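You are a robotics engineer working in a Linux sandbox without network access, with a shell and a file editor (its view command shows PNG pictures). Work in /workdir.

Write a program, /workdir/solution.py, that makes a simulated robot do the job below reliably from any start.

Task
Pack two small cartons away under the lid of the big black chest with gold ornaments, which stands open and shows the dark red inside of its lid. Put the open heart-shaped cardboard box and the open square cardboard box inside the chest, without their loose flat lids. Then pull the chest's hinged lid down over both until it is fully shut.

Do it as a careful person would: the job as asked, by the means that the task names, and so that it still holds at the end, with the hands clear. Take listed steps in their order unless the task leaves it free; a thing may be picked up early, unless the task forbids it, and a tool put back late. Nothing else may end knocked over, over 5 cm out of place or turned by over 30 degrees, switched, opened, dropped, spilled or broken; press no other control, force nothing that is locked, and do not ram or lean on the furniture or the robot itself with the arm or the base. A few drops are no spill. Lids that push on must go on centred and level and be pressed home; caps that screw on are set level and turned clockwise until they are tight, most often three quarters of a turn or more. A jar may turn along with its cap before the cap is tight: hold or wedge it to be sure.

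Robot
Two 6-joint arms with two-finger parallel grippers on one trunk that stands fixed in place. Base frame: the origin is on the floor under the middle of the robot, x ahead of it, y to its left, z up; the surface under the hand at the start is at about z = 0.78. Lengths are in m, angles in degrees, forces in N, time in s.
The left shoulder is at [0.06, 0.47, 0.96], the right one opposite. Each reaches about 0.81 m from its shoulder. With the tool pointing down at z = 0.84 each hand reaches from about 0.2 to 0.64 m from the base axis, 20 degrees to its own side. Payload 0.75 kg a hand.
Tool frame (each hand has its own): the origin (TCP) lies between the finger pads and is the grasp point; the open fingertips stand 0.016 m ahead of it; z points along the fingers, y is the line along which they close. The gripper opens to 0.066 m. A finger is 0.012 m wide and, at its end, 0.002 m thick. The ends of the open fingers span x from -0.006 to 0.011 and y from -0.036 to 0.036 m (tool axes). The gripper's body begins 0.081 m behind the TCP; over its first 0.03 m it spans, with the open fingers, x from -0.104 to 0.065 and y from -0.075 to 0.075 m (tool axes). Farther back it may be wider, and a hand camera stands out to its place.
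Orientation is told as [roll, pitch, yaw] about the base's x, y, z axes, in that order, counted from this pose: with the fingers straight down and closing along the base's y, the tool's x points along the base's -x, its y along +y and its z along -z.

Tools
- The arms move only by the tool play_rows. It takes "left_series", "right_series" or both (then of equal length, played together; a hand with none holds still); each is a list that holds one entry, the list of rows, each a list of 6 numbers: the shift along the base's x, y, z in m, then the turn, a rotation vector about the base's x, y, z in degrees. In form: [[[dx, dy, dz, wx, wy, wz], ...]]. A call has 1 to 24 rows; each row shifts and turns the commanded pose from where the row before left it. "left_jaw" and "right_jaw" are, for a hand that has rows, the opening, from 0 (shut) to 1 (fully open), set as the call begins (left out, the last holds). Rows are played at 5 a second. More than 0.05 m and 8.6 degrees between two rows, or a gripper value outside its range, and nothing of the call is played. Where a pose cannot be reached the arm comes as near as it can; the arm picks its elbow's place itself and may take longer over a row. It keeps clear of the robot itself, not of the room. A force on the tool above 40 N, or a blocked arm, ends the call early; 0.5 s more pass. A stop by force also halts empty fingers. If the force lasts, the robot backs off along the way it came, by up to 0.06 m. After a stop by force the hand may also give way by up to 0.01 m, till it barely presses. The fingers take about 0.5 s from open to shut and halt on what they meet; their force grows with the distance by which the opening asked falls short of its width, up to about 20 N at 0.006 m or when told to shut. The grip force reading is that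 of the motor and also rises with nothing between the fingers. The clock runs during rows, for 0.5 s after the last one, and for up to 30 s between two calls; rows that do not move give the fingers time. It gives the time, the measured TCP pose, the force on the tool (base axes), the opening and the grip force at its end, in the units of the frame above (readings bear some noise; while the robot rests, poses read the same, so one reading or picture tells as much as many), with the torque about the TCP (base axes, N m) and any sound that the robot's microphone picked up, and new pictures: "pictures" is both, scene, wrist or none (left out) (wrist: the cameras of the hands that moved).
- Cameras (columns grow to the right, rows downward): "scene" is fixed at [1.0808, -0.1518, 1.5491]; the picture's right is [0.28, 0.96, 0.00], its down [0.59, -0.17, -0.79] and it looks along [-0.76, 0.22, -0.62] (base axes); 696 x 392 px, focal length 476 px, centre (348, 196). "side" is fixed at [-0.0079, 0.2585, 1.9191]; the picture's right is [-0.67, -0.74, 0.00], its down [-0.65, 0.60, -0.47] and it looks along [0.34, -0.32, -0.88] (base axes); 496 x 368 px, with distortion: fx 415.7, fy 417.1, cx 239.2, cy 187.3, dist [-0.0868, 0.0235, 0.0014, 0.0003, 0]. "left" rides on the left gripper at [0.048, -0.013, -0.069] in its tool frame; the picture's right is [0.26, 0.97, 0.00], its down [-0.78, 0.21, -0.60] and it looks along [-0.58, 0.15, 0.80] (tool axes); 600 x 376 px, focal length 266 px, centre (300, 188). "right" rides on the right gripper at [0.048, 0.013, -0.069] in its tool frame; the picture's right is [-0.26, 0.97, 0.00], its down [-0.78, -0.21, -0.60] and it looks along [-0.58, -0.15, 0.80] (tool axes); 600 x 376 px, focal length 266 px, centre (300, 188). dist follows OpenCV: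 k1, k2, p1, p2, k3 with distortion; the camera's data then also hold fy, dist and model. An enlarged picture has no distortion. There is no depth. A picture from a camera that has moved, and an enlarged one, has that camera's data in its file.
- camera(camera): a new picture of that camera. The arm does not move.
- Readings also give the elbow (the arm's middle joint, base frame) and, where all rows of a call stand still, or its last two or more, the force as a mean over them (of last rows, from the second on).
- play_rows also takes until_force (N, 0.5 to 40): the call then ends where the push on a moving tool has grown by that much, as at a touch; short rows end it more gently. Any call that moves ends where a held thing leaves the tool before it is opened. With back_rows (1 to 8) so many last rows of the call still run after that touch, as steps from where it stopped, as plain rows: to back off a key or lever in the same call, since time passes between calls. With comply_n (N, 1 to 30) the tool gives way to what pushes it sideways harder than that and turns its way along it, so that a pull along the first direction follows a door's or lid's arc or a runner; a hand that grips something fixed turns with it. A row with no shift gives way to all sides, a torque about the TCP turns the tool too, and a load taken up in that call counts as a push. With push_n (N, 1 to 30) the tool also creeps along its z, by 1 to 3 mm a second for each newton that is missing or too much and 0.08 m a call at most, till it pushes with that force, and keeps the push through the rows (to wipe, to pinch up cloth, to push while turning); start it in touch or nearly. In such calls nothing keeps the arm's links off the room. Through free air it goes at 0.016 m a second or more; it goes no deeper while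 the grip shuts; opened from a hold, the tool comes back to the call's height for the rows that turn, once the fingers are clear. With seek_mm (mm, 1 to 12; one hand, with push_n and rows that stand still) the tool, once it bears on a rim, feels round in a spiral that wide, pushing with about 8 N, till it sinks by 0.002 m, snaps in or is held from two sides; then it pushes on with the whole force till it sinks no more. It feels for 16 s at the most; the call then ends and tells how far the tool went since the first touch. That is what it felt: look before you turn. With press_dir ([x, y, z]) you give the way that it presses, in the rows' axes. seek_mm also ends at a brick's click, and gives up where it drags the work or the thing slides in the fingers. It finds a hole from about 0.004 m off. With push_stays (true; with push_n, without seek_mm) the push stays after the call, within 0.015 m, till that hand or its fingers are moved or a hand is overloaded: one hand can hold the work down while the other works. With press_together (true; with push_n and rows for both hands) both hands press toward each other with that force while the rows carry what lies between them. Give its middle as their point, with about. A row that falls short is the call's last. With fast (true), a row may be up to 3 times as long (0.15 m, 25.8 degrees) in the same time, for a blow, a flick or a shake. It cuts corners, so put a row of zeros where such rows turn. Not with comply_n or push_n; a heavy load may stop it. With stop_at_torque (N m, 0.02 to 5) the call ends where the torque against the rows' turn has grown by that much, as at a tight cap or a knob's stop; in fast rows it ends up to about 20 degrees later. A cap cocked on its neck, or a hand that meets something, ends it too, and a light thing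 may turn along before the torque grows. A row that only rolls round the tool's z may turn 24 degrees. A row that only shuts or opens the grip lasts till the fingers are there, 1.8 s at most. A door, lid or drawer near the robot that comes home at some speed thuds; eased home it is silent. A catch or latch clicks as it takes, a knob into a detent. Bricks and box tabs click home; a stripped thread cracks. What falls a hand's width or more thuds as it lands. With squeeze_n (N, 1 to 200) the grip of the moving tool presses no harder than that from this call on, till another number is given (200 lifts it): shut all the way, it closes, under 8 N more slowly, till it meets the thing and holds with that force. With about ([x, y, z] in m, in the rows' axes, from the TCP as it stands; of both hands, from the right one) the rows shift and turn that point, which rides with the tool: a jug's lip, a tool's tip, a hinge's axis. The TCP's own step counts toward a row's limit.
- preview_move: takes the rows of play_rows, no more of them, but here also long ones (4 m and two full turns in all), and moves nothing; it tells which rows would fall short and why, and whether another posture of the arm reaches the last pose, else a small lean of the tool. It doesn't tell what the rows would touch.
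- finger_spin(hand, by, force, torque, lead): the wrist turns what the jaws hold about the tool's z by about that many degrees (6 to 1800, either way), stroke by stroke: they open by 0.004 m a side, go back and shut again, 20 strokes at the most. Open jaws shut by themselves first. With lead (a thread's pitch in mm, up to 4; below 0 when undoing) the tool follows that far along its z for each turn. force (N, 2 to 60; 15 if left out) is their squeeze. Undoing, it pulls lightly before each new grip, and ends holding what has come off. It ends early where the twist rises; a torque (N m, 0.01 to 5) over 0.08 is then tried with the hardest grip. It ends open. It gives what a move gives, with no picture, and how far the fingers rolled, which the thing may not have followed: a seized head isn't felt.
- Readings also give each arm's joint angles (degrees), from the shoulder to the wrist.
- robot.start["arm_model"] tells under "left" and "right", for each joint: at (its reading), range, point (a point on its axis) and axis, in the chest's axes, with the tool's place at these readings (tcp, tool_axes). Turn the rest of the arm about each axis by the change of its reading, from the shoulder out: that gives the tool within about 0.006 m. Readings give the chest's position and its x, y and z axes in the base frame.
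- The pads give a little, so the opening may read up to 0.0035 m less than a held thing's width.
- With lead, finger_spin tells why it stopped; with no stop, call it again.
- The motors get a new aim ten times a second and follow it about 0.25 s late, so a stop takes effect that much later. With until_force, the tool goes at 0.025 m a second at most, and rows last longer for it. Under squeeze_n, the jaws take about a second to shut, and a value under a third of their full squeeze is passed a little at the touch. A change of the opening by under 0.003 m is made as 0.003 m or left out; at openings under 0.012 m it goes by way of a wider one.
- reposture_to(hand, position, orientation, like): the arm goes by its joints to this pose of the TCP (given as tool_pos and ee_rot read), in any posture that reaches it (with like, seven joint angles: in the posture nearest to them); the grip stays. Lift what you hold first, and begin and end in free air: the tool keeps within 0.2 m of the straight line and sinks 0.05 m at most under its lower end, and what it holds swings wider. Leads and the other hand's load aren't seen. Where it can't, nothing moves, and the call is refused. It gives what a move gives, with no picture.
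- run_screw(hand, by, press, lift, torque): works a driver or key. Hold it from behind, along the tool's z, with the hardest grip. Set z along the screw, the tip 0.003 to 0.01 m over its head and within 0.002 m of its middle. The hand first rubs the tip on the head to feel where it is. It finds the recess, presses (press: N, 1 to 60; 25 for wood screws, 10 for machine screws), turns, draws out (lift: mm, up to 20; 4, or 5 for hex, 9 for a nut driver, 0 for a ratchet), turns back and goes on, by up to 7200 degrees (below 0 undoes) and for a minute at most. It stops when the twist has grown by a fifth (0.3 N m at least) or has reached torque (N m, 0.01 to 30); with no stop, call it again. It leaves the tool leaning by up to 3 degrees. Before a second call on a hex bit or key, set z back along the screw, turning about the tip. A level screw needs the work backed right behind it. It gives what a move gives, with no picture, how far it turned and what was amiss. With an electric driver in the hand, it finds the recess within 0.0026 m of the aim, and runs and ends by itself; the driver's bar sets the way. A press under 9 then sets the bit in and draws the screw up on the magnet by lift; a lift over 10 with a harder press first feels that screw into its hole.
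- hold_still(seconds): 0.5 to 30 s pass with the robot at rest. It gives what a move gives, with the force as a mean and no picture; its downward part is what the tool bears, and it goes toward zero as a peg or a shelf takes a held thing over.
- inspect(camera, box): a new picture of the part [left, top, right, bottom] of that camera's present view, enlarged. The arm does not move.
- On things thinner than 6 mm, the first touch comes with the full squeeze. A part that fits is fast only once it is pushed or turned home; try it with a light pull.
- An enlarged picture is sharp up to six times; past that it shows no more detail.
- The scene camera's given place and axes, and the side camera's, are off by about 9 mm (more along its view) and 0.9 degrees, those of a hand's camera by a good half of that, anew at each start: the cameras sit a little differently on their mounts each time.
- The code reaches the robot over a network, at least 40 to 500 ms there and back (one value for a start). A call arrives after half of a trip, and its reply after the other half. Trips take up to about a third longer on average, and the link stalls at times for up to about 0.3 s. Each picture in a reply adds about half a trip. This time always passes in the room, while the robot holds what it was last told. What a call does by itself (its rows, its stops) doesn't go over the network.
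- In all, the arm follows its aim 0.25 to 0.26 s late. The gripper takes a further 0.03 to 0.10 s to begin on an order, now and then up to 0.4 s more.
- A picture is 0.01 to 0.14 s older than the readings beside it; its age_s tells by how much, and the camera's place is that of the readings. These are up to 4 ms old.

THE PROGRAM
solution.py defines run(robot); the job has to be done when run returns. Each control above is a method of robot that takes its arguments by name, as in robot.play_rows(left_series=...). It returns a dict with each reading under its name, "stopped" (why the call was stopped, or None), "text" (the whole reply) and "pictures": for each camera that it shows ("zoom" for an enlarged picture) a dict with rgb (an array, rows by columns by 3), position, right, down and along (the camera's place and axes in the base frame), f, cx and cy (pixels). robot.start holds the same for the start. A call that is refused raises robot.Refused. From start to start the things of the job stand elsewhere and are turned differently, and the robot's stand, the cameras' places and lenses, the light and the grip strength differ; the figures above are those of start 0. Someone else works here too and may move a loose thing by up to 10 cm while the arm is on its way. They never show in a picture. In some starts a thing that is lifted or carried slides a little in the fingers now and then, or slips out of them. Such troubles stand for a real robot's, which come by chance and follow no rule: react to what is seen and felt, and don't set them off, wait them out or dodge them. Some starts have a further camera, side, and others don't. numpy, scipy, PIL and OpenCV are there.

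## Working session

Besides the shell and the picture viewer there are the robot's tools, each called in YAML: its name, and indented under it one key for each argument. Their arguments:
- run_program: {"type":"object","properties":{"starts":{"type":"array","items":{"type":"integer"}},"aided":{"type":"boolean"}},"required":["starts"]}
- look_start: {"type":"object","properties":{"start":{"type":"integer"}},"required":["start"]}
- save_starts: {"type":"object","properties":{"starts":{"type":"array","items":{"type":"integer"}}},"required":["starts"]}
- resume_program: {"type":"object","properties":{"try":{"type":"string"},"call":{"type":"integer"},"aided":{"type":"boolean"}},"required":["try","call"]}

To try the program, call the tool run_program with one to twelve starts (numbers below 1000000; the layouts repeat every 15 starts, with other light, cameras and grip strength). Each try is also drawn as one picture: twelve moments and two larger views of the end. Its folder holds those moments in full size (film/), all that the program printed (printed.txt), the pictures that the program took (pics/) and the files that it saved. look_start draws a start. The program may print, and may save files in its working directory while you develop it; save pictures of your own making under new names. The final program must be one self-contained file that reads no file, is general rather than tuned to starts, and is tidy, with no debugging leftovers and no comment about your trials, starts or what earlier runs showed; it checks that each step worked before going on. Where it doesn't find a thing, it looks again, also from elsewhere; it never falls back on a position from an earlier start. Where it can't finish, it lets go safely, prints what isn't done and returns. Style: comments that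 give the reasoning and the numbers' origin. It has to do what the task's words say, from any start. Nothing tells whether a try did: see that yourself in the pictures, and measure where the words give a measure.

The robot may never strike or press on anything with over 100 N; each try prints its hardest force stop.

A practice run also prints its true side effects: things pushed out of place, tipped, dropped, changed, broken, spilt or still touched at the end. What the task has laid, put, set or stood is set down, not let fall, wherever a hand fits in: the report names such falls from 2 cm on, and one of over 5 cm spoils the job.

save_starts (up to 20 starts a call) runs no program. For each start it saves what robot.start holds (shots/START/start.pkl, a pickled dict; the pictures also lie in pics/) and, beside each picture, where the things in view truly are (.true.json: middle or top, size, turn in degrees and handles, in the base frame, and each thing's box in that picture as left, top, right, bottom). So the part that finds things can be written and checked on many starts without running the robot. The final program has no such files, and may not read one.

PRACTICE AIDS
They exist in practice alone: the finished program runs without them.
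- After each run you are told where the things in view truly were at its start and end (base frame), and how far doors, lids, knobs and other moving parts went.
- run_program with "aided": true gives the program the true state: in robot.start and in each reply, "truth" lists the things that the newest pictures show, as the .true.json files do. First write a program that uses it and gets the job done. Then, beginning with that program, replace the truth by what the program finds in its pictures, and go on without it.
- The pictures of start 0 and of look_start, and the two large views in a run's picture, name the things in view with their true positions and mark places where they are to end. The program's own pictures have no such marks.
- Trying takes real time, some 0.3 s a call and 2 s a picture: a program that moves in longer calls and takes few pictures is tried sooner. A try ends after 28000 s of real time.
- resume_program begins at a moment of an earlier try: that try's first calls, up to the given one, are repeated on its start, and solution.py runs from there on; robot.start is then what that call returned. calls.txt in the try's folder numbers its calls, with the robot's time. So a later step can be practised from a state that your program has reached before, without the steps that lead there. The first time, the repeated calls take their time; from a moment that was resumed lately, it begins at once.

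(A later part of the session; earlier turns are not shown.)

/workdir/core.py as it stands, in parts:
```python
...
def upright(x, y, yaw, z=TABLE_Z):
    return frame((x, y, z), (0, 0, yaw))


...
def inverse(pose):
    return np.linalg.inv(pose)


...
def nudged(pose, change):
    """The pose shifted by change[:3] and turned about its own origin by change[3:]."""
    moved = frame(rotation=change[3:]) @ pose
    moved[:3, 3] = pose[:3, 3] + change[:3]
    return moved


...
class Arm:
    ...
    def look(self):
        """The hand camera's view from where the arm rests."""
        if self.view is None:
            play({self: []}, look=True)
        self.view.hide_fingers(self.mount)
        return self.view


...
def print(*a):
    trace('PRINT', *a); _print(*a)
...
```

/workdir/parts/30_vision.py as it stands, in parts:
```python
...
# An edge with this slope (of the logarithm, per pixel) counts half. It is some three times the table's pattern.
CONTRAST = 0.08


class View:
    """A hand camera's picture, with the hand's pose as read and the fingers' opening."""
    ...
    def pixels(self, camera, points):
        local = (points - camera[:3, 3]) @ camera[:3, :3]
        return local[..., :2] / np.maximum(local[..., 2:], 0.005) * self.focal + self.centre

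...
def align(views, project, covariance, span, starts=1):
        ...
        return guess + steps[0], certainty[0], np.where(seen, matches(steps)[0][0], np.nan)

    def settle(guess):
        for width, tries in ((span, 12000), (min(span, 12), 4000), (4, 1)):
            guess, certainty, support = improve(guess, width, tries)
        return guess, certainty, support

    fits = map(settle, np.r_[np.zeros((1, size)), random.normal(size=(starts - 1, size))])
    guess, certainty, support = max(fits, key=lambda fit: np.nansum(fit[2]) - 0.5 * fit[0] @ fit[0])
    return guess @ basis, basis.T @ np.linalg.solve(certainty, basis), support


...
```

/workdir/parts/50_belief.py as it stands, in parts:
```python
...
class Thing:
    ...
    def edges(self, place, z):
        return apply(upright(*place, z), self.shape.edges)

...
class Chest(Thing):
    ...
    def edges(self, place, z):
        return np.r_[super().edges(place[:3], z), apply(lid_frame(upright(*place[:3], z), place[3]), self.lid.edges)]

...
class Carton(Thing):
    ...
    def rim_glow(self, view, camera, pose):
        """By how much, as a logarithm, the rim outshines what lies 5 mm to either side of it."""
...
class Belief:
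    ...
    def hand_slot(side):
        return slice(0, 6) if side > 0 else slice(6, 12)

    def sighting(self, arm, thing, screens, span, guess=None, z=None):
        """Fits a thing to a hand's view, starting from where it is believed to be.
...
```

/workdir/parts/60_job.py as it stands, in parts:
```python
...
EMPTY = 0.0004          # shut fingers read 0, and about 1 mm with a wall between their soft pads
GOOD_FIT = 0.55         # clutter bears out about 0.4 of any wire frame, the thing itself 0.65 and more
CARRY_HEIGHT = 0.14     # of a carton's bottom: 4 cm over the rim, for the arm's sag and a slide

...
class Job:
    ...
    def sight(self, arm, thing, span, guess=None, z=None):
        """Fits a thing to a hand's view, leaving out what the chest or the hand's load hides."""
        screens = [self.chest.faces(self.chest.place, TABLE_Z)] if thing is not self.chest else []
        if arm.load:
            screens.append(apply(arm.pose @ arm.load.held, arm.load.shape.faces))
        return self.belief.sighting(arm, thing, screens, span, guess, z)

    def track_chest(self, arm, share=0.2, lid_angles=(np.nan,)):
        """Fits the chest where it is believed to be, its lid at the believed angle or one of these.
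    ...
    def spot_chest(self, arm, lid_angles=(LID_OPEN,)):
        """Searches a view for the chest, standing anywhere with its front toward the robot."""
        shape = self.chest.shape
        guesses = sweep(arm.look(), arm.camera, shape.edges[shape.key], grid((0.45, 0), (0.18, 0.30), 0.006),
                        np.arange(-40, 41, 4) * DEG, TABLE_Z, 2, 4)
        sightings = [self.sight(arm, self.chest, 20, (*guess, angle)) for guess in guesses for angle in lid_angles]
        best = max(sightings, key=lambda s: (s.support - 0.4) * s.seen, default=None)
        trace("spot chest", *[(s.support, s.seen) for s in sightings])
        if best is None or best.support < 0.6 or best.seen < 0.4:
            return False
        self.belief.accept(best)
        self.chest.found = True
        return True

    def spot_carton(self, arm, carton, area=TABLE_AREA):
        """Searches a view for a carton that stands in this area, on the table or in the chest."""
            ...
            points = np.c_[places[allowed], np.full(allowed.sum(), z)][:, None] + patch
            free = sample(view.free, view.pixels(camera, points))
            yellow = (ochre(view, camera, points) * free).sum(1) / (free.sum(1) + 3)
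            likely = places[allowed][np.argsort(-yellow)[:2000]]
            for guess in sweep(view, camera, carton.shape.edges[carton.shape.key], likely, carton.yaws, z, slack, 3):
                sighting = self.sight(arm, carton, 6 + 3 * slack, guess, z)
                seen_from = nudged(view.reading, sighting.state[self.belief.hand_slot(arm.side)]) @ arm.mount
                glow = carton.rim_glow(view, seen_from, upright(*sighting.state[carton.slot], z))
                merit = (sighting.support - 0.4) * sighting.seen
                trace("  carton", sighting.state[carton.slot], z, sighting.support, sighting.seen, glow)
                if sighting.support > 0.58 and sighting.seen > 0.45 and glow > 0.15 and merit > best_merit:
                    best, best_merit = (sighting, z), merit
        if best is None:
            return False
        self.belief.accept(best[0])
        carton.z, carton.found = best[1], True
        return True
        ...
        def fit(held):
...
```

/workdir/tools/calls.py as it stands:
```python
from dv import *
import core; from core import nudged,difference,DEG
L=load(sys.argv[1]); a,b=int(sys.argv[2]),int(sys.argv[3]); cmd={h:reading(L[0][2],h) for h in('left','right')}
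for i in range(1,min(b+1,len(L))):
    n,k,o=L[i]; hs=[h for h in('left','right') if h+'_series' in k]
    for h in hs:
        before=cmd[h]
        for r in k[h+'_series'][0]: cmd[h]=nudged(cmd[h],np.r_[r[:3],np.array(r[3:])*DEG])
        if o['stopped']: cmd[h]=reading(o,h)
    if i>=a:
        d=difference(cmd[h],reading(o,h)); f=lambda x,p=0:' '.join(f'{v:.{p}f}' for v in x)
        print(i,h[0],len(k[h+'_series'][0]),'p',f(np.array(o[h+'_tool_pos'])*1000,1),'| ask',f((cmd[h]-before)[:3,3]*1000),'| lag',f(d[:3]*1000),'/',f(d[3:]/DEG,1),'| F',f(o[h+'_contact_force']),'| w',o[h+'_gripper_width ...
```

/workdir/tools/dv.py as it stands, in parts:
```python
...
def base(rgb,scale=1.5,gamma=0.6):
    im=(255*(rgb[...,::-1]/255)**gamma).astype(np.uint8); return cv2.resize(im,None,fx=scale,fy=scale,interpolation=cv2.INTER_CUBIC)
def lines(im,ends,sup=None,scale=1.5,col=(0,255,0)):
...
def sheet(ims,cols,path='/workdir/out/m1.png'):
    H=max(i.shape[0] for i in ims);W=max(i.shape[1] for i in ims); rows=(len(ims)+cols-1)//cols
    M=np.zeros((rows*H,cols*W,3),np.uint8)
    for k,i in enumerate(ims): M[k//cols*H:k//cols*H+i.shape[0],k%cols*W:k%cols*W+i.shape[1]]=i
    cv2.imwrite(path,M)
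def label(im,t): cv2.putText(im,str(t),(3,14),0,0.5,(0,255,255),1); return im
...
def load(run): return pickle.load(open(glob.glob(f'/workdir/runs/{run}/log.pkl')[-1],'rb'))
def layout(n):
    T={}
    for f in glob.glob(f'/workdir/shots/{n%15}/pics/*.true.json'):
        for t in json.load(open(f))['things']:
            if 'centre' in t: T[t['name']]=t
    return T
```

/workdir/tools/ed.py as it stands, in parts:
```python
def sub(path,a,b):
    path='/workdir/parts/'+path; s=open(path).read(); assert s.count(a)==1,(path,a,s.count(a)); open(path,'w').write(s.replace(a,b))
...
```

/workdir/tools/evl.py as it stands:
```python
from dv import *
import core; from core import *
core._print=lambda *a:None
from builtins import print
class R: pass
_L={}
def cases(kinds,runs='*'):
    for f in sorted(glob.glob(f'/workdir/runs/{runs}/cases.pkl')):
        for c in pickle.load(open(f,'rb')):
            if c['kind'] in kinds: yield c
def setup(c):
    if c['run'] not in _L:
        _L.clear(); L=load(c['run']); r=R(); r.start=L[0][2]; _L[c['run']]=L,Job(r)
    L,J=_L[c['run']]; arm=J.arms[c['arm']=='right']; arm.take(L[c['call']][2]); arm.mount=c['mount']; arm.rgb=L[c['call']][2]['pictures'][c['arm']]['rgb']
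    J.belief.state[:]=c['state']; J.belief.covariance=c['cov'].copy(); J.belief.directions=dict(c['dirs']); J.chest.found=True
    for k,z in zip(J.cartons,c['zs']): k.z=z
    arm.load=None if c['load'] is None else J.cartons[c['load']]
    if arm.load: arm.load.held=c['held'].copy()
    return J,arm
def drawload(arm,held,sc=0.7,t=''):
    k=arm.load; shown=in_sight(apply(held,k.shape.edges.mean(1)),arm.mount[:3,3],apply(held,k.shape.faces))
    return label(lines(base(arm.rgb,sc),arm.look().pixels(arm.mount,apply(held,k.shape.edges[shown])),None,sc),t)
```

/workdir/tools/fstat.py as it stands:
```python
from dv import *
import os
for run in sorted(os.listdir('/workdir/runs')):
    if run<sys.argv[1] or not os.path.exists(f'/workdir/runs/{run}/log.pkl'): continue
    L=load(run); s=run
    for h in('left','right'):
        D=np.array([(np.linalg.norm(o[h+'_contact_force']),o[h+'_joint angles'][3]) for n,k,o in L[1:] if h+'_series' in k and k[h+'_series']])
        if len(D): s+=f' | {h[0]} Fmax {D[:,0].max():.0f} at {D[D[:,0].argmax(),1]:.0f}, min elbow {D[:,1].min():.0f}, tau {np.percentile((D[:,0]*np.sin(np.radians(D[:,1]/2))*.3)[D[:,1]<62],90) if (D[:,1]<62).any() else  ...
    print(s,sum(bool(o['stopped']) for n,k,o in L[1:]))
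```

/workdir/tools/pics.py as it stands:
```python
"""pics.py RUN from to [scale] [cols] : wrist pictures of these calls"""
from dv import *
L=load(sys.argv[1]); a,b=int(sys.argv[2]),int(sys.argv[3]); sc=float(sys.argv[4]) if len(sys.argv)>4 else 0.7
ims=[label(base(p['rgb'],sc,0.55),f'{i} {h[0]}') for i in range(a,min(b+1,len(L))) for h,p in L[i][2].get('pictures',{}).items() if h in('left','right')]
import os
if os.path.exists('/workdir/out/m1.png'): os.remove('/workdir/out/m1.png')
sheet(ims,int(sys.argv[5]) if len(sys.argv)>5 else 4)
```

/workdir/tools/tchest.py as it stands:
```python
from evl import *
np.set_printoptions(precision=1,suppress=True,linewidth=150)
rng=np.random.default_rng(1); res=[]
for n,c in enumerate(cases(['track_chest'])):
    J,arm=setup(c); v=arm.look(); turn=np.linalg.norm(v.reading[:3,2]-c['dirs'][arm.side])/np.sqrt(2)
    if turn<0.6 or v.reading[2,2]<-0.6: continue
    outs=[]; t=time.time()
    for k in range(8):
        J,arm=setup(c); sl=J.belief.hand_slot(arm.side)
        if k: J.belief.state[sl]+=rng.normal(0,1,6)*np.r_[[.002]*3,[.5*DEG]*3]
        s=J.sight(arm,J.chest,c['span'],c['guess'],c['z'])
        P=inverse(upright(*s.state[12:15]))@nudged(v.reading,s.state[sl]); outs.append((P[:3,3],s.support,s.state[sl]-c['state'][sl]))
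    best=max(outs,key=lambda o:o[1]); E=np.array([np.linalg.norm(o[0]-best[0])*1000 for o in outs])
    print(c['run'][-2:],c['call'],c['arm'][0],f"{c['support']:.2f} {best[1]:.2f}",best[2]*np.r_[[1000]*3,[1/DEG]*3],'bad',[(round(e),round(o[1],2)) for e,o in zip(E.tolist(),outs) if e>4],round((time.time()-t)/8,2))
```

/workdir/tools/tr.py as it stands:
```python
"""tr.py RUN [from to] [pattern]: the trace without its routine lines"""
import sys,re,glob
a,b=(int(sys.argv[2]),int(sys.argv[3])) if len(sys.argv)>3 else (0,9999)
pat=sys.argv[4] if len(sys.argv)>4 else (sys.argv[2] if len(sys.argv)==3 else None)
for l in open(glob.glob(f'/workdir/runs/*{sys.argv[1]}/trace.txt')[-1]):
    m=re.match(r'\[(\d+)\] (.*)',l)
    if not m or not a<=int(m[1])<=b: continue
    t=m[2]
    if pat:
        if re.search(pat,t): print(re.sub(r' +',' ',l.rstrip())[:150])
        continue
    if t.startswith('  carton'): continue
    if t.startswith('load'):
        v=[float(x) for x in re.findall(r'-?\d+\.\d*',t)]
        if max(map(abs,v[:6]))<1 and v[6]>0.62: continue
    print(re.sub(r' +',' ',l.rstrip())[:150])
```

```bash
cd /workdir/tools && python - <<'E'
from ed import *
sub('30_vision.py','np.nansum(fit[2]) - 0.5 * fit[0] @ fit[0])','np.nansum(fit[2] - CHANCE) - 0.5 * fit[0] @ fit[0])')
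sub('30_vision.py','''CONTRAST = 0.08
''','''CONTRAST = 0.08
# Clutter bears out about 0.4 of any wire frame, the thing itself 0.6 to 0.9.
CHANCE, GOOD_FIT = 0.4, 0.53
''')
f='60_job.py'
sub(f,'''GOOD_FIT = 0.55         # clutter bears out about 0.4 of any wire frame, the thing itself 0.65 and more
''','')
sub(f,'(s.support - 0.4) * s.seen','(s.support - CHANCE) * s.seen')
sub(f,'(sighting.support - 0.4) * sighting.seen','(sighting.support - CHANCE) * sighting.seen')
E
cd .. && python build.py && cd tools && cat > tall.py <<'E'
from evl import *
np.set_printoptions(precision=2,suppress=True,linewidth=150)
kind=sys.argv[1]; R_=[]
for n,c in enumerate(cases([kind])):
    J,arm=setup(c); th=([J.chest]+J.cartons)[c['thing']]
    s=J.sight(arm,th,c['span'],c['guess'],c['z']); sl=J.belief.hand_slot(arm.side); v=arm.look()
    rel=lambda st:(inverse(upright(*st[th.slot[:3]]))@nudged(v.reading,st[sl]))[:3,3]
    glow=th.rim_glow(v,nudged(v.reading,s.state[sl])@arm.mount,upright(*s.state[th.slot],c['z'])) if c['thing'] else 0
    T=layout(int(c['run'].split('start')[1]))
    R_.append((int(c['run'].split('start')[1]),c['call'],c['thing'],c['support'],s.support,s.seen,glow,np.linalg.norm(rel(s.state)-rel(c['out']))*1000,c['z'] or 0,*s.state[th.slot[:2]]))
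pickle.dump(np.array(R_),open(f'/workdir/out/{kind}.pkl','wb'))
E
export OMP_NUM_THREADS=1 OPENBLAS_NUM_THREADS=1; (python tall.py spot_carton; python tall.py spot_chest) & python tall.py track_chest; python tchest.py | sed 's/np.float64//g' | grep -E "\[\("; wait; python - <<'E'
import pickle,numpy as np
np.set_printoptions(precision=2,suppress=True,linewidth=150)
R=pickle.load(open('/workdir/out/track_chest.pkl','rb')); print(len(R)); print(R[(R[:,5]>=0.05)&((R[:,4]<0.6)|(R[:,7]>4))][:,[0,1,3,4,5,7]])
R=pickle.load(open('/workdir/out/spot_chest.pkl','rb')); print(np.sort(R[:,4]))
R=pickle.load(open('/workdir/out/spot_carton.pkl','rb')); ok=(R[:,5]>0.45)&(R[:,6]>0.15)
print(np.histogram(R[ok,4],np.arange(0.3,1,0.04))); print(R[(R[:,5]>0.45)&(R[:,4]>0.52)&((R[:,4]<0.64)|(R[:,6]<0.25))&(R[:,6]>0.08)])
E
```

```text
289
[[ 57.   114.     0.6    0.6    0.13   0.  ]
 [ 60.   110.     0.55   0.56   0.42   0.69]
 [ 64.    92.     0.57   0.57   0.43   0.  ]
 [ 61.   115.     0.5    0.49   0.41   3.96]
 [ 61.   115.     0.57   0.61   0.8    8.86]
 [ 62.     2.     0.73   0.74   0.97   5.27]
 [ 63.    25.     0.65   0.7    0.16   5.4 ]
 [ 63.    96.     0.43   0.5    0.43   5.14]
 [ 63.    99.     0.55   0.59   0.46   0.15]
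 [ 63.   101.     0.42   0.51   0.42   3.59]
 [ 63.   104.     0.55   0.59   0.46   0.15]
 [ 63.   106.     0.48   0.51   0.42   1.23]
 [ 63.   109.     0.55   0.59   0.47   2.92]
 [ 63.   111.     0.48   0.5    0.42   0.14]
 [ 63.   114.     0.55   0.59   0.47   1.68]
 [ 63.   127.     0.53   0.55   0.11   0.1 ]
 [ 66.    95.     0.48   0.73   0.28  16.45]
 [ 67.    96.     0.54   0.54   0.42   0.07]
 [ 69.    96.     0.56   0.56   0.42   1.06]
 [ 69.    96.     0.65   0.65   0.86  10.02]
 [ 70.    95.     0.57   0.57   0.42   0.  ]]
[0.39 0.44 0.53 0.53 0.54 0.56 0.57 0.58 0.58 0.61 0.67 0.7  0.71 0.73 0.73 0.73 0.74 0.74 0.74 0.75 0.76 0.76 0.76 0.77 0.77 0.77 0.77 0.78 0.79
 0.79 0.79 0.79 0.8  0.8  0.8  0.8  0.8  0.8  0.8  0.8  0.8  0.8  0.8  0.8  0.8  0.81 0.81 0.81 0.81 0.82 0.82 0.82 0.84 0.84 0.84 0.84 0.84 0.85
 0.85 0.85]
(array([ 1,  1,  8, 15, 24, 19, 15, 10, 17, 23, 41, 30, 31, 43, 50, 22,  0]), array([0.3 , 0.34, 0.38, 0.42, 0.46, 0.5 , 0.54, 0.58, 0.62, 0.66, 0.7 , 0.74, 0.78, 0.82, 0.86, 0.9 , 0.94, 0.98]))
[[ 45.    14.     1.     0.5    0.54   0.5    1.35   0.05   0.78   0.37   0.13]
 [ 45.    72.     2.     0.55   0.57   0.81   0.11   0.17   0.78   0.41  -0.2 ]
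 [ 45.    77.     2.     0.56   0.58   0.75   0.56   0.04   0.78   0.4   -0.21]
 [ 45.    83.     2.     0.51   0.53   0.71   0.09   0.16   0.78   0.41  -0.22]
 [ 45.   113.     2.     0.51   0.53   0.6    0.27   0.08   0.79   0.46  -0.05]
 [ 49.     2.     2.     0.74   0.74   1.     0.22   0.01   0.78   0.46  -0.33]
 [ 49.    53.     2.     0.52   0.53   0.75   0.17   0.07   0.78   0.46  -0.33]
 [ 49.    59.     2.     0.54   0.56   0.71   0.13   0.06   0.78   0.45  -0.34]
 [ 49.    97.     2.     0.59   0.6    1.     0.19   0.62   0.78   0.43  -0.31]
 [ 49.   108.     2.     0.53   0.55   0.71   0.13   0.16   0.78   0.45  -0.34]
 [ 50.    14.     1.     0.6    0.6    0.6    0.91   0.01   0.78   0.47   0.3 ]
 [ 50.    54.     2.     0.53   0.57   0.48   0.77   0.04   0.78   0.31  -0.13]
 [ 50.    91.     2.     0.6    0.62   0.65   0.15   0.77   0.79   0.43   0.08]
 [ 57.    56.     2.     0.49   0.53   0.46   0.7    0.17   0.78   0.51  -0.16]
 [ 57.    95.     2.     0.64   0.68   0.67   0.25   3.26   0.79   0.46   0.  ]
 [ 57.    95.     2.     0.63   0.64   1.     0.16   0.09   0.79   0.46   0.01]
 [ 60.    73.     2.     0.55   0.55   0.67   0.51   0.     0.78   0.49  -0.28]
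 [ 60.    76.     2.     0.54   0.54   0.65   0.28   0.     0.78   0.49  -0.28]
 [ 64.    91.     2.     0.69   0.69   1.     0.22   0.03   0.79   0.46  -0.09]
 [ 65.    11.     1.     0.53   0.56   0.67   0.13   0.12   0.78   0.47   0.3 ]
 [ 65.    14.     1.     0.56   0.58   0.65   0.44   0.05   0.78   0.47   0.3 ]
 [ 65.    52.     2.     0.5    0.55   0.67   0.65   5.65   0.78   0.31  -0.14]
 [ 65.    55.     2.     0.53   0.55   0.46   0.53   0.28   0.78   0.3   -0.13]
 [ 65.    88.     2.     0.58   0.6    0.69   0.89   0.63   0.79   0.41   0.07]
 [ 65.    92.     2.     0.57   0.59   1.     0.29   4.12   0.79   0.4    0.06]
 [ 65.    92.     2.     0.62   0.63   0.96   0.58   0.68   0.79   0.41   0.06]
 [ 61.     2.     2.     0.64   0.66   0.71   0.24   2.4    0.78   0.47  -0.21]
 [ 61.     2.     2.     0.63   0.65   0.73   0.24   0.6    0.78   0.47  -0.21]
 [ 61.    73.     2.     0.51   0.55   0.62   0.12   0.02   0.78   0.45  -0.23]
 [ 61.    76.     2.     0.47   0.57   0.6    0.81   2.39   0.78   0.47  -0.23]
 [ 61.   109.     2.     0.52   0.55   0.71   0.35   0.09   0.79   0.46  -0.07]
 [ 61.   114.     1.     0.63   0.61   1.     0.91   3.63   0.79   0.42   0.04]
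 [ 62.    65.     2.     0.53   0.53   0.96   0.11   0.     0.78   0.42  -0.09]
 [ 62.    69.     2.     0.77   0.61   0.75   0.09  12.67   0.78   0.42  -0.09]
 [ 62.    75.     2.     0.5    0.52   0.67   0.5    0.05   0.78   0.42  -0.09]
 [ 62.   106.     2.     0.62   0.62   0.5    0.96   0.01   0.79   0.41  -0.02]
 [ 62.   107.     2.     0.63   0.63   1.     0.17   0.     0.79   0.41   0.01]
 [ 63.     2.     1.     0.6    0.6    1.     0.48  11.34   0.78   0.4    0.2 ]
 [ 63.    14.     1.     0.49   0.55   0.62   1.01   0.33   0.78   0.39   0.21]
 [ 63.    55.     2.     0.52   0.55   0.67   0.28   0.04   0.78   0.39  -0.25]
 [ 63.    61.     2.     0.52   0.54   0.6    0.58   0.02   0.78   0.39  -0.28]
 [ 66.    56.     2.     0.55   0.56   0.62   0.29   0.     0.78   0.4   -0.25]
 [ 66.    89.     2.     0.62   0.62   0.54   0.53   0.     0.79   0.42  -0.02]
 [ 67.    51.     2.     0.54   0.55   1.     0.08   0.08   0.78   0.42  -0.26]
 [ 67.    55.     2.     0.52   0.52   0.75   0.53   0.05   0.78   0.42  -0.26]
 [ 67.    91.     2.     0.56   0.58   0.77   1.13   0.33   0.79   0.45  -0.05]
 [ 68.     2.     2.     0.59   0.61   0.79   0.29   5.9    0.78   0.44  -0.18]
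 [ 68.     2.     2.     0.59   0.64   0.79   0.19   4.8    0.78   0.43  -0.17]
 [ 68.    52.     2.     0.54   0.57   0.5    0.43   0.08   0.78   0.42  -0.17]
 [ 68.   110.     2.     0.47   0.52   0.56   0.64   1.34   0.78   0.43  -0.2 ]
 [ 69.    55.     2.     0.55   0.54   0.75   0.45   0.09   0.78   0.31  -0.23]
 [ 70.    14.     1.     0.53   0.55   0.58   0.51   0.03   0.78   0.38   0.15]
 [ 70.    14.     1.     0.53   0.53   0.65   0.66   0.28   0.78   0.34   0.17]
 [ 70.    59.     2.     0.6    0.62   0.54   0.56   0.01   0.78   0.44  -0.24]
 [ 70.    62.     2.     0.57   0.59   0.5    0.18   0.05   0.78   0.41  -0.24]
 [ 70.    62.     2.     0.59   0.63   0.5    0.58   0.04   0.78   0.44  -0.24]
 [ 70.    92.     2.     0.6    0.61   0.6    1.02   0.05   0.79   0.45  -0.07]]
```

```bash
cd /workdir/tools && python - <<'E'
import pickle,numpy as np
np.set_printoptions(precision=2,suppress=True,linewidth=150)
R=pickle.load(open('/workdir/out/spot_carton.pkl','rb')); B={}
for r in R:
    k=tuple(r[:3]); m=(r[4]-0.4)*r[5]*(r[6]>0.1)
    if k not in B or m>B[k][0]: B[k]=(m,r)
B=np.array([r for m,r in B.values()]); print(len(B)); print(B[(B[:,4]<0.68)|(B[:,6]<0.25)|(B[:,5]<0.55)][:,[0,1,2,4,5,6,8,9,10]])
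E
```

```text
231
[[ 45.    66.     2.     0.17   0.79   0.02   0.78   0.48  -0.26]
 [ 49.     2.     2.     0.74   1.     0.22   0.78   0.46  -0.33]
 [ 50.    49.     2.     0.24   0.27  -0.     0.78   0.35  -0.18]
 [ 50.    60.     2.     0.86   0.52   1.36   0.78   0.32  -0.15]
 [ 57.     2.     2.     0.43   1.     0.04   0.78   0.41   0.29]
 [ 57.    48.     2.     0.47   1.    -0.07   0.78   0.58   0.36]
 [ 57.    50.     2.     0.59   0.15   0.11   0.79   0.42   0.  ]
 [ 57.    59.     2.     0.84   0.54   1.03   0.78   0.52  -0.18]
 [ 57.    62.     2.     0.86   0.52   1.04   0.78   0.52  -0.18]
 [ 57.    95.     2.     0.64   1.     0.16   0.79   0.46   0.01]
 [ 60.    11.     1.     0.2    0.67  -0.01   0.78   0.34   0.16]
 [ 60.    19.     1.     0.2    0.69  -0.01   0.78   0.34   0.09]
 [ 65.    48.     2.     0.86   0.27   0.74   0.78   0.33  -0.16]
 [ 65.    92.     1.     0.66   1.     0.28   0.79   0.44   0.14]
 [ 65.    92.     2.     0.63   0.96   0.58   0.79   0.41   0.06]
 [ 61.     2.     2.     0.66   0.71   0.24   0.78   0.47  -0.21]
 [ 61.     4.     1.     0.9    0.38   0.57   0.78   0.35   0.26]
 [ 61.    11.     1.     0.15   0.6   -0.01   0.78   0.35   0.24]
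 [ 61.    19.     1.     0.48   0.62   0.12   0.78   0.33   0.16]
 [ 61.   114.     1.     0.61   1.     0.91   0.79   0.42   0.04]
 [ 61.   114.     2.     0.67   1.     0.8    0.79   0.46  -0.05]
 [ 62.    49.     1.     0.46   0.92  -0.14   0.79   0.38   0.11]
 [ 62.    58.     2.     0.24   0.77   0.04   0.78   0.49  -0.16]
 [ 62.   107.     2.     0.63   1.     0.17   0.79   0.41   0.01]
 [ 63.     2.     1.     0.6    1.     0.48   0.78   0.4    0.2 ]
 [ 63.     2.     2.     0.67   1.     0.33   0.78   0.41  -0.26]
 [ 63.    45.     1.     0.65   1.     1.68   0.79   0.44   0.05]
 [ 63.    94.     1.     0.67   0.9    0.34   0.79   0.45   0.04]
 [ 66.    90.     2.     0.65   1.     0.35   0.79   0.42  -0.01]
 [ 67.    94.     2.     0.65   1.     0.51   0.79   0.44  -0.05]
 [ 68.     2.     2.     0.64   0.79   0.19   0.78   0.43  -0.17]
 [ 68.    55.     2.     0.75   0.5    1.5    0.78   0.44  -0.19]
 [ 68.    58.     2.     0.79   0.46   1.54   0.78   0.44  -0.19]
 [ 68.   147.     2.     0.64   0.9    1.28   0.79   0.43  -0.04]
 [ 69.    51.     2.     0.92   0.29   0.7    0.78   0.32  -0.25]]
```

run_program:
  starts: [68,63,71,72,73,74]

```text
start 68: the program ran to its end; ended at 327 s after 149 calls; force stops 0; side effects: none; picture: runs/018_start68/film.png
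truly, at the start (base frame, m): heart box middle [0.366, 0.23, 0.794], turned -177.0 degrees; black chest top [0.42, 0.0, 0.786], turned -90.0 degrees; square box middle [0.435, -0.188, 0.797], turned -134.0 degrees; black chest lid middle [0.558, 0.0, 0.973], turned to 100.0 degrees (shut 0.0, open 100.0); black chest middle [0.42, 0.0, 0.83], turned -90.0 degrees
truly, at the end (base frame, m): heart box middle [0.402, 0.043, 0.8], turned 16.0 degrees; square box middle [0.424, -0.048, 0.803], turned -179.0 degrees; black chest lid middle [0.42, 0.0, 0.904], turned to -0.0 degrees (shut 0.0, open 100.0); blank film middle [0.365, -0.61, 0.78], its own corners [[0.47, -0.462, 0.78], [0.26, -0.462, 0.78], [0.26, -0.759, 0.78], [0.47, -0.759, 0.78]], 100% lying open; palette middle [0.55, 0.495, 0.786], turned -88.0 degrees; ink pad middle [0.54, 0.325, 0.787], turned -90.0 degrees; power key middle [0.55, -0.633, 0.831], slid to -0.0 (shut 0.0, open 0.002)
truly, parts that move: black chest lid turns from 0 (shut) to 100 (open) degrees: 100 at the start, -0 to 100 on the way, -0 at the end; power key slides from 0 (shut) to 2 (open) mm: -0 at the start, -0 to -0 on the way, -0 at the end; printer tray slides from 0 (shut) to 348 (open) mm: 0 at the start, 0 to 0 on the way, 0 at the end; plant spray bottle trigger turns from 0 (shut) to 20 (open) degrees: -0 at the start, -0 to -0 on the way, -0 at the end
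Trying again: the heart-shaped box is no longer where it was.
Both boxes stand in the chest.
The lid is shut.

start 63: the program ran to its end; ended at 300 s after 139 calls; force stops 0; side effects: none; picture: runs/018_start63/film.png
truly, at the start (base frame, m): heart box middle [0.41, 0.207, 0.794], turned 176.0 degrees; black chest top [0.42, 0.0, 0.786], turned -90.0 degrees; square box middle [0.401, -0.259, 0.797], turned -33.0 degrees; black chest lid middle [0.558, 0.0, 0.973], turned to 100.0 degrees (shut 0.0, open 100.0); black chest middle [0.42, 0.0, 0.83], turned -90.0 degrees
truly, at the end (base frame, m): heart box middle [0.445, 0.049, 0.8], turned -150.0 degrees; black chest top [0.42, 0.0, 0.786], turned -90.0 degrees; square box middle [0.445, -0.049, 0.803], turned 0.0 degrees; black chest lid middle [0.42, 0.0, 0.904], turned to -0.0 degrees (shut 0.0, open 100.0); blank film middle [0.365, -0.61, 0.78], its own corners [[0.47, -0.462, 0.78], [0.26, -0.462, 0.78], [0.26, -0.759, 0.78], [0.47, -0.759, 0.78]], 100% lying open; power key middle [0.55, -0.633, 0.831], slid to -0.0 (shut 0.0, open 0.002); palette middle [0.55, 0.495, 0.786], turned -88.0 degrees; ink pad middle [0.54, 0.325, 0.787], turned -90.0 degrees
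truly, parts that move: black chest lid turns from 0 (shut) to 100 (open) degrees: 100 at the start, -0 to 100 on the way, -0 at the end; power key slides from 0 (shut) to 2 (open) mm: -0 at the start, -0 to -0 on the way, -0 at the end; plant spray bottle trigger turns from 0 (shut) to 20 (open) degrees: -0 at the start, -0 to -0 on the way, -0 at the end; printer tray slides from 0 (shut) to 348 (open) mm: 0 at the start, 0 to 0 on the way, 0 at the end; lamp switch turns from -11 (shut) to 11 (open) degrees: 11 at the start, 11 to 11 on the way, 11 at the end; lamp arm turns from 0 (shut) to 80 (open) degrees: 0 at the start, 0 to 0 on the way, 0 at the end
Trying again: the heart-shaped box is no longer where it was.
Both boxes stand in the chest.
The lid is shut.

start 71: the program ran to its end; ended at 262 s after 132 calls; force stops 0; side effects: none; picture: runs/018_start71/film.png
truly, at the start (base frame, m): heart box middle [0.437, 0.261, 0.794], turned 76.0 degrees; black chest top [0.42, 0.0, 0.786], turned -90.0 degrees; square box middle [0.346, -0.282, 0.797], turned 33.0 degrees; black chest lid middle [0.558, 0.0, 0.973], turned to 100.0 degrees (shut 0.0, open 100.0); black chest middle [0.42, 0.0, 0.83], turned -90.0 degrees
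truly, at the end (base frame, m): heart box middle [0.447, 0.05, 0.8], turned -150.0 degrees; square box middle [0.424, -0.049, 0.803], turned 89.0 degrees; black chest lid middle [0.42, 0.0, 0.904], turned to -0.0 degrees (shut 0.0, open 100.0); blank film middle [0.365, -0.61, 0.78], its own corners [[0.47, -0.462, 0.78], [0.26, -0.462, 0.78], [0.26, -0.759, 0.78], [0.47, -0.759, 0.78]], 100% lying open; palette middle [0.55, 0.495, 0.786], turned -88.0 degrees; power key middle [0.55, -0.633, 0.831], slid to -0.0 (shut 0.0, open 0.002); ink pad middle [0.54, 0.325, 0.787], turned -90.0 degrees
truly, parts that move: black chest lid turns from 0 (shut) to 100 (open) degrees: 100 at the start, -0 to 100 on the way, -0 at the end; power key slides from 0 (shut) to 2 (open) mm: -0 at the start, -0 to -0 on the way, -0 at the end; printer tray slides from 0 (shut) to 348 (open) mm: 0 at the start, 0 to 0 on the way, 0 at the end; plant spray bottle trigger turns from 0 (shut) to 20 (open) degrees: -0 at the start, -0 to -0 on the way, -0 at the end
Both boxes stand in the chest.
The lid is shut.

start 72: the program ran to its end; ended at 296 s after 137 calls; force stops 0; side effects: none; picture: runs/018_start72/film.png
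truly, at the start (base frame, m): heart box middle [0.415, 0.301, 0.794], turned -149.0 degrees; black chest top [0.47, 0.05, 0.786], turned -90.0 degrees; square box middle [0.521, -0.177, 0.797], turned -54.0 degrees; black chest lid middle [0.608, 0.05, 0.973], turned to 100.0 degrees (shut 0.0, open 100.0); blank film middle [0.415, -0.56, 0.78], its own corners [[0.52, -0.412, 0.78], [0.31, -0.412, 0.78], [0.31, -0.708, 0.78], [0.52, -0.709, 0.78]], 100% lying open; black chest middle [0.47, 0.05, 0.83], turned -90.0 degrees
truly, at the end (base frame, m): heart box middle [0.498, 0.096, 0.8], turned -28.0 degrees; square box middle [0.46, 0.003, 0.803], turned -90.0 degrees; black chest lid middle [0.47, 0.05, 0.904], turned to -0.0 degrees (shut 0.0, open 100.0); blank film middle [0.415, -0.56, 0.78], its own corners [[0.52, -0.412, 0.78], [0.31, -0.412, 0.78], [0.31, -0.708, 0.78], [0.52, -0.709, 0.78]], 100% lying open
truly, parts that move: black chest lid turns from 0 (shut) to 100 (open) degrees: 100 at the start, -0 to 100 on the way, -0 at the end; plant spray bottle trigger turns from 0 (shut) to 20 (open) degrees: -0 at the start, -0 to -0 on the way, -0 at the end; printer tray slides from 0 (shut) to 348 (open) mm: 0 at the start, 0 to 0 on the way, 0 at the end; power key slides from 0 (shut) to 2 (open) mm: -0 at the start, -0 to -0 on the way, -0 at the end; print key slides from 0 (shut) to 2 (open) mm: -0 at the start, -0 to -0 on the way, -0 at the end
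Both boxes stand in the chest.
The lid is shut.

start 73: the program ran to its end; ended at 259 s after 131 calls; force stops 1, the hardest at 40 N; side effects: none; picture: runs/018_start73/film.png
truly, at the start (base frame, m): heart box middle [0.418, 0.266, 0.794], turned 129.0 degrees; black chest top [0.42, 0.0, 0.786], turned -90.0 degrees; square box middle [0.406, -0.274, 0.797], turned -168.0 degrees; black chest lid middle [0.558, 0.0, 0.973], turned to 100.0 degrees (shut 0.0, open 100.0); blank film middle [0.365, -0.61, 0.78], its own corners [[0.47, -0.462, 0.78], [0.26, -0.462, 0.78], [0.26, -0.758, 0.78], [0.47, -0.759, 0.78]], 100% lying open; black chest middle [0.42, 0.0, 0.83], turned -90.0 degrees; power key middle [0.55, -0.632, 0.831], slid to -0.0 (shut 0.0, open 0.002)
truly, at the end (base frame, m): heart box middle [0.441, 0.05, 0.8], turned -152.0 degrees; black chest top [0.42, 0.0, 0.786], turned -90.0 degrees; square box middle [0.386, -0.036, 0.803], turned -105.0 degrees; black chest lid middle [0.42, 0.0, 0.904], turned to -0.0 degrees (shut 0.0, open 100.0); blank film middle [0.365, -0.61, 0.78], its own corners [[0.47, -0.462, 0.78], [0.26, -0.462, 0.78], [0.26, -0.758, 0.78], [0.47, -0.759, 0.78]], 100% lying open; power key middle [0.55, -0.632, 0.831], slid to -0.0 (shut 0.0, open 0.002); palette middle [0.55, 0.495, 0.786], turned -87.0 degrees; ink pad middle [0.54, 0.325, 0.787], turned -90.0 degrees
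truly, parts that move: black chest lid turns from 0 (shut) to 100 (open) degrees: 100 at the start, -0 to 100 on the way, -0 at the end; power key slides from 0 (shut) to 2 (open) mm: -0 at the start, -0 to -0 on the way, -0 at the end; plant spray bottle trigger turns from 0 (shut) to 20 (open) degrees: -0 at the start, -0 to -0 on the way, -0 at the end; printer tray slides from 0 (shut) to 348 (open) mm: 0 at the start, 0 to 0 on the way, 0 at the end; print key slides from 0 (shut) to 2 (open) mm: -0 at the start, -0 to -0 on the way, -0 at the end; clean key slides from 0 (shut) to 2 (open) mm: -0 at the start, -0 to -0 on the way, -0 at the end; lamp switch turns from -11 (shut) to 11 (open) degrees: 11 at the start, 11 to 11 on the way, 11 at the end; printer lid turns from 0 (shut) to 105 (open) degrees: -0 at the start, -0 to -0 on the way, -0 at the end
Both boxes stand in the chest.
The lid is shut.

start 74: the program ran to its end; ended at 338 s after 142 calls; force stops 0; side effects: none; picture: runs/018_start74/film.png
truly, at the start (base frame, m): heart box middle [0.344, 0.18, 0.794], turned 179.0 degrees; black chest top [0.42, 0.0, 0.786], turned -90.0 degrees; square box middle [0.362, -0.196, 0.797], turned 121.0 degrees; black chest lid middle [0.558, 0.0, 0.973], turned to 100.0 degrees (shut 0.0, open 100.0); black chest middle [0.42, 0.0, 0.83], turned -90.0 degrees; blank film middle [0.365, -0.61, 0.78], its own corners [[0.47, -0.462, 0.78], [0.26, -0.462, 0.78], [0.26, -0.758, 0.78], [0.47, -0.759, 0.78]], 100% lying open; power key middle [0.55, -0.632, 0.831], slid to -0.0 (shut 0.0, open 0.002)
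truly, at the end (base frame, m): heart box middle [0.44, 0.046, 0.8], turned -31.0 degrees; black chest top [0.42, 0.0, 0.786], turned -90.0 degrees; square box middle [0.423, -0.034, 0.803], turned 60.0 degrees; black chest lid middle [0.42, 0.0, 0.904], turned to -0.0 degrees (shut 0.0, open 100.0); blank film middle [0.365, -0.61, 0.78], its own corners [[0.47, -0.462, 0.78], [0.26, -0.462, 0.78], [0.26, -0.758, 0.78], [0.47, -0.759, 0.78]], 100% lying open; power key middle [0.55, -0.632, 0.831], slid to -0.0 (shut 0.0, open 0.002); palette middle [0.55, 0.495, 0.786], turned -87.0 degrees
truly, parts that move: black chest lid turns from 0 (shut) to 100 (open) degrees: 100 at the start, -0 to 100 on the way, -0 at the end; power key slides from 0 (shut) to 2 (open) mm: -0 at the start, -0 to -0 on the way, -0 at the end; printer tray slides from 0 (shut) to 348 (open) mm: 0 at the start, 0 to 0 on the way, 0 at the end; print head slides from 0 (shut) to 210 (open) mm: 0 at the start, 0 to 0 on the way, 0 at the end; printer lid turns from 0 (shut) to 105 (open) degrees: -0 at the start, -0 to -0 on the way, -0 at the end; lamp arm turns from 0 (shut) to 80 (open) degrees: 0 at the start, 0 to 0 on the way, 0 at the end
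Trying again: the heart-shaped box is no longer where it was.
Both boxes stand in the chest.
The lid is shut.
```

```bash
cd /workdir/tools && python tr.py 018_start73 "STOP" | cut -c1-80; n=$(python tr.py 018_start73 STOP | sed 's/^\[\([0-9]*\)\].*/\1/'); python calls.py 018_start73 $((n-2)) $((n+3)) q; for r in 63 68 71 72 73 74; do python tr.py 018_start$r "track chest" | tail -1; python tr.py 018_start$r "lid out"; done; python fstat.py 018; rm -f ../out/m1.png; python - <<'E'
from evl import *
ims=[]
for c in cases(['spot_carton']):
    if (c['run'][-2:],c['call']) in (('62',49),('62',107),('57',95)) and c['run']>'016':
        J,arm=setup(c); th=J.cartons[c['thing']-1]; v=arm.look(); sl=J.belief.hand_slot(arm.side)
        if not ims or last!=(c['run'],c['call']): ims.append(label(base(arm.rgb,0.85),c['call']))
        last=(c['run'],c['call']); print(c['run'],c['call'],c['thing'],c['support'],c['seen'],c['guess'])
        if c['call']==49: lines(ims[-1],v.pixels(nudged(v.reading,c['out'][sl])@arm.mount,th.edges(c['out'][th.slot],c['z'])[th.key]),None,0.85)
sheet(ims,3)
E
```

```text
[42] STOPPED stopped in row 3 (left hand): the force on the tool passed its limi
40 l 3 p 418.9 39.2 811.5 | ask 1 -1 -15 | lag 3 -2 -17 / 0.1 1.5 0.0 | F -18 22 15 | w 0.001 | q 50 51 0 58 -1 70 134
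41 l 3 p 419.7 38.5 811.3 | ask -0 1 -11 | lag 2 -0 -27 / 0.9 2.0 -0.2 | F -19 23 21 | w 0.001 | q 50 51 0 57 -1 71 134
42 l 3 p 420.5 37.7 811.8 | ask -1 -1 28 | lag 0 0 0 / -0.0 0.0 -0.0 | F 1 -1 1 | w 0.001 | q 50 51 0 56 -1 71 134
43 l 3 p 420.5 37.6 811.7 | ask -2 3 -11 | lag -2 3 -11 / 0.9 0.7 -0.0 | F -1 -2 8 | w 0.001 | q 50 51 0 57 -1 70 134
44 l 3 p 420.6 37.5 811.5 | ask -2 3 -11 | lag -4 6 -22 / 1.8 1.5 -0.1 | F 5 -6 15 | w 0.001 | q 50 51 0 57 -1 70 134
45 l 5 p 419.6 39.3 804.4 | ask 0 0 0 | lag -3 4 -15 / 1.2 0.9 -0.1 | F 1 -1 8 | w 0.013 | q 50 52 0 57 -1 70 134
[137] track chest 0.652 0.418 [-3.7 1.34 -0.32 -0.41 -1.21 -0.8 ] [ 0.418 -0.002] [-0.489 0.13 ]
[132] lid out [ 0.04 -1.92 -4.88] 0.066
[147] track chest 0.773 0.253 [ 0.41 3.05 -0.94 -1.88 0.17 -5.57] [0.425 0.005] [-0.417 0.035]
[142] lid out [ 0.71 0.34 -3.8 ] 0.066
[130] track chest 0.673 0.380 [ 3.25 1.98 -0.72 1.47 -0.72 -2.27] [0.425 0.003] [1.03 0.1 ]
[125] lid out [ 0.41 1.72 -5.09] 0.066
[135] track chest 0.776 0.329 [ 1.33 0.37 -0.78 -1.32 2.04 -1.69] [0.475 0.05 ] [-1.56 0. ]
[130] lid out [ 0.53 2.21 -5.12] 0.066
[129] track chest 0.602 0.405 [-0.05 -2.04 -1.16 1.75 0.42 -2.08] [ 0.423 -0.001] [ 0.065 -0.157]
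[124] lid out [ 0.55 -1.07 -7.57] 0.066
[140] track chest 0.670 0.418 [-3.54 -1.25 -0.16 1. -0.31 -2.71] [ 0.419 -0.003] [-0.019 -0.09 ]
[135] lid out [-0.43 -2.17 -5.97] 0.066
018_start63 | l Fmax 28 at 57, min elbow 55, tau 3.6 | r Fmax 30 at 52, min elbow 49, tau 3.9 0
018_start68 | l Fmax 34 at 42, min elbow 42, tau 3.7 | r Fmax 29 at 61, min elbow 57, tau 4.2 0
018_start71 | l Fmax 31 at 50, min elbow 47, tau 3.3 | r Fmax 29 at 53, min elbow 52, tau 3.6 0
018_start72 | l Fmax 33 at 51, min elbow 46, tau 4.0 | r Fmax 36 at 44, min elbow 41, tau 3.6 0
018_start73 | l Fmax 36 at 57, min elbow 56, tau 4.2 | r Fmax 28 at 54, min elbow 51, tau 3.5 1
018_start74 | l Fmax 27 at 59, min elbow 58, tau 3.9 | r Fmax 27 at 53, min elbow 52, tau 3.3 0
016_start57 95 1 0.6761773379735352 1.0 (np.float64(0.5077999463381789), np.float64(0.09733857518944074), np.float64(5.8643062867009474))
016_start57 95 1 0.46744573545046164 1.0 (np.float64(0.4837999463381789), np.float64(0.08133857518944074), np.float64(5.654866776461628))
016_start57 95 1 0.5563665844341782 0.9230769230769231 (np.float64(0.5077999463381789), np.float64(0.11733857518944074), np.float64(3.141592653589793))
016_start57 95 2 0.635486873297003 0.6666666666666666 (np.float64(0.45646162316733097), np.float64(-0.0015122673135837877), np.float64(0.0))
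016_start57 95 2 0.6251039372010794 1.0 (np.float64(0.45646162316733097), np.float64(0.018487732686416215), np.float64(0.0))
016_start57 95 2 0.4234140639396996 0.7916666666666666 (np.float64(0.484461623167331), np.float64(0.0064877326864162125), np.float64(0.15707963267948966))
017_start62 49 1 0.4639208499409523 0.9230769230769231 (np.float64(0.37539831113968997), np.float64(0.10904601945738296), np.float64(3.5604716740684323))
017_start62 49 1 0.501545983723629 0.8653846153846154 (np.float64(0.39139831113969), np.float64(0.09704601945738296), np.float64(0.8377580409572782))
017_start62 49 1 0.23973607160163066 0.8461538461538461 (np.float64(0.39139831113969), np.float64(0.12104601945738297), np.float64(2.5132741228718345))
017_start62 107 1 0.7275113109493752 0.7884615384615384 (np.float64(0.38802883563043333), np.float64(0.10233755703149454), np.float64(2.722713633111154))
017_start62 107 1 0.5717752710838662 0.7115384615384616 (np.float64(0.3760288356304333), np.float64(0.08633755703149454), np.float64(3.5604716740684323))
017_start62 107 1 0.39736283646239656 1.0 (np.float64(0.40402883563043335), np.float64(0.08633755703149454), np.float64(1.2566370614359172))
017_start62 107 2 0.7127681299456063 0.6666666666666666 (np.float64(0.4034056874154577), np.float64(-0.0026863453071540085), np.float64(0.0))
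017_start62 107 2 0.4744422409140101 0.7708333333333334 (np.float64(0.38740568741545767), np.float64(0.013313654692845992), np.float64(0.15707963267948966))
017_start62 107 2 0.6264416223029258 1.0 (np.float64(0.4074056874154577), np.float64(0.025313654692845994), np.float64(1.413716694115407))
```

View /workdir/out/m1.png

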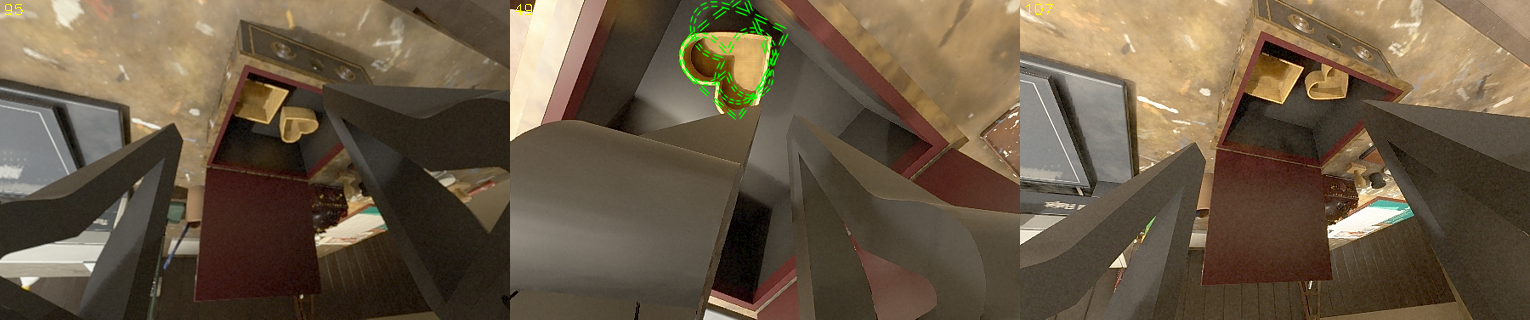

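```bash
cd /workdir/tools && grep -E "^\[(1[0-9]|2[0-9]|3[0-9]|4[0-9]|50|[2-9])\]" ../runs/018_start73/trace.txt | grep -v "  carton" | sed 's/  */ /g' | cut -c1-130; python calls.py 018_start73 30 41; python pics.py 018_start73 26 50 0.8 3
```

```text
[2] spot chest (0.845 0.544) (0.826 0.544) (0.853 0.544) (0.813 0.544)
[2] track chest 0.668 0.873 [ 1.39 -0.25 -1.24 1.42 0.01 -1.35] [0.425 0.001] [ 0.51 101.36]
[2] plan left 0.006 [ 0.023 -0.012 0.021] 0.000
[2] travel right [ 0.28 -0.45 1.12] 10 0.293 0.030
[3] travel left [0.29 0.12 1.09] 5 0.203 0.030
[4] track chest 0.801 0.759 [-0.44 4.05 3.87 0.94 1.94 -1.87] [ 0.424 -0.001] [ 0.24 100.43]
[4] plan left 0.006 [ 0.023 -0.012 0.021] 0.000
[4] travel left [0.411 0.286 0.911] 10 0.088 0.030
[8] shift [0.2 6.47 0. ] -1.106 0.011
[11] shift [-0.147 -0.716 0. ] -0.517 0.011
[14] shift [ 0.099 -0.275 0. ] -0.378 0.011
[19] at grip [-0.62 0.56 -2.85] [ 0.066 0.325 -0.036]
[23] load [-0.89 0.41 7.94] [-0.718 -0.142 0.55 ] 0.491 0.000 0.001
[27] load [-0.72 0.29 8.6 ] [0.056 0.613 0.443] 0.383 0.000 0.001
[27] placing 0.006 [0.027 0.048 0.006] -150.000
[27] travel left [0.426 0.045 0.941] 16 0.038 0.030
[28] load [-0.2 1.94 12.34] [-1.19 4.19 -0. ] 0.369 0.000 0.001
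[28] track chest 0.758 0.101 [ 7.47 3.87 5.86 0.03 1.5 -2.03] [ 0.424 -0.002] [ -0.31 100.46]
[31] load [-0.5 2.06 12.97] [-0.6 4.24 0.39] 0.378 0.000 0.001
[31] track chest 0.798 0.089 [ 6.9 3.88 6.05 0.2 1.02 -2.03] [ 0.424 -0.002] [ -0.29 100.46]
[36] load [-0. 1.81 12.3 ] [-1.35 4.16 -0.33] 0.379 0.000 0.001
[39] load [ 0.51 2.1 11.55] [-1.61 0.51 -1.2 ] 0.414 0.000 0.001
[42] STOPPED stopped in row 3 (left hand): the force on the tool passed its limit at 40 N (the readings are from after the stop); 
[44] at floor [ -1.93 3.01 -10.95] [ 0.963 0.725 -0.043]
30 l 2 p 418.4 39.3 914.5 | ask -1 -3 -7 | lag 3 -5 -2 / -1.0 0.9 -0.3 | F -1 1 4 | w 0.001 
31 l 1 p 418.4 39.4 914.3 | ask 0 0 0 | lag 3 -5 -2 / -1.0 0.8 -0.3 | F -2 1 5 | w 0.001 
32 l 3 p 418.2 38.5 899.1 | ask 0 0 -16 | lag 3 -4 -3 / -1.0 0.8 -0.3 | F -0 1 5 | w 0.001 
33 l 5 p 418.6 38.7 874.2 | ask 0 2 -26 | lag 3 -3 -3 / -0.6 0.9 -0.3 | F 4 -6 7 | w 0.001 
34 l 5 p 416.5 42.5 845.4 | ask 0 2 -26 | lag 5 -5 -0 / -1.3 0.3 -0.0 | F -12 14 3 | w 0.001 
35 l 2 p 417.7 41.6 839.3 | ask 2 -2 -5 | lag 6 -6 1 / -1.9 0.1 0.2 | F -17 19 1 | w 0.001 
36 l 1 p 417.9 41.4 839.4 | ask 0 0 0 | lag 6 -6 1 / -1.8 0.1 0.2 | F -15 18 1 | w 0.001 
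37 l 4 p 421.8 37.4 828.4 | ask 1 -1 -17 | lag 2 -2 -5 / -0.6 1.0 0.2 | F 4 -5 5 | w 0.001 
38 l 3 p 418.2 41.6 815.5 | ask -3 3 -14 | lag 3 -3 -6 / -0.5 1.1 0.2 | F -7 9 4 | w 0.001 
39 l 1 p 418.1 41.8 815.5 | ask 0 0 0 | lag 3 -4 -6 / -0.6 1.0 0.2 | F -7 9 3 | w 0.001 
40 l 3 p 418.9 39.2 811.5 | ask 1 -1 -15 | lag 3 -2 -17 / 0.1 1.5 0.0 | F -18 22 15 | w 0.001 
41 l 3 p 419.7 38.5 811.3 | ask -0 1 -11 | lag 2 -0 -27 / 0.9 2.0 -0.2 | F -19 23 21 | w 0.001 
```

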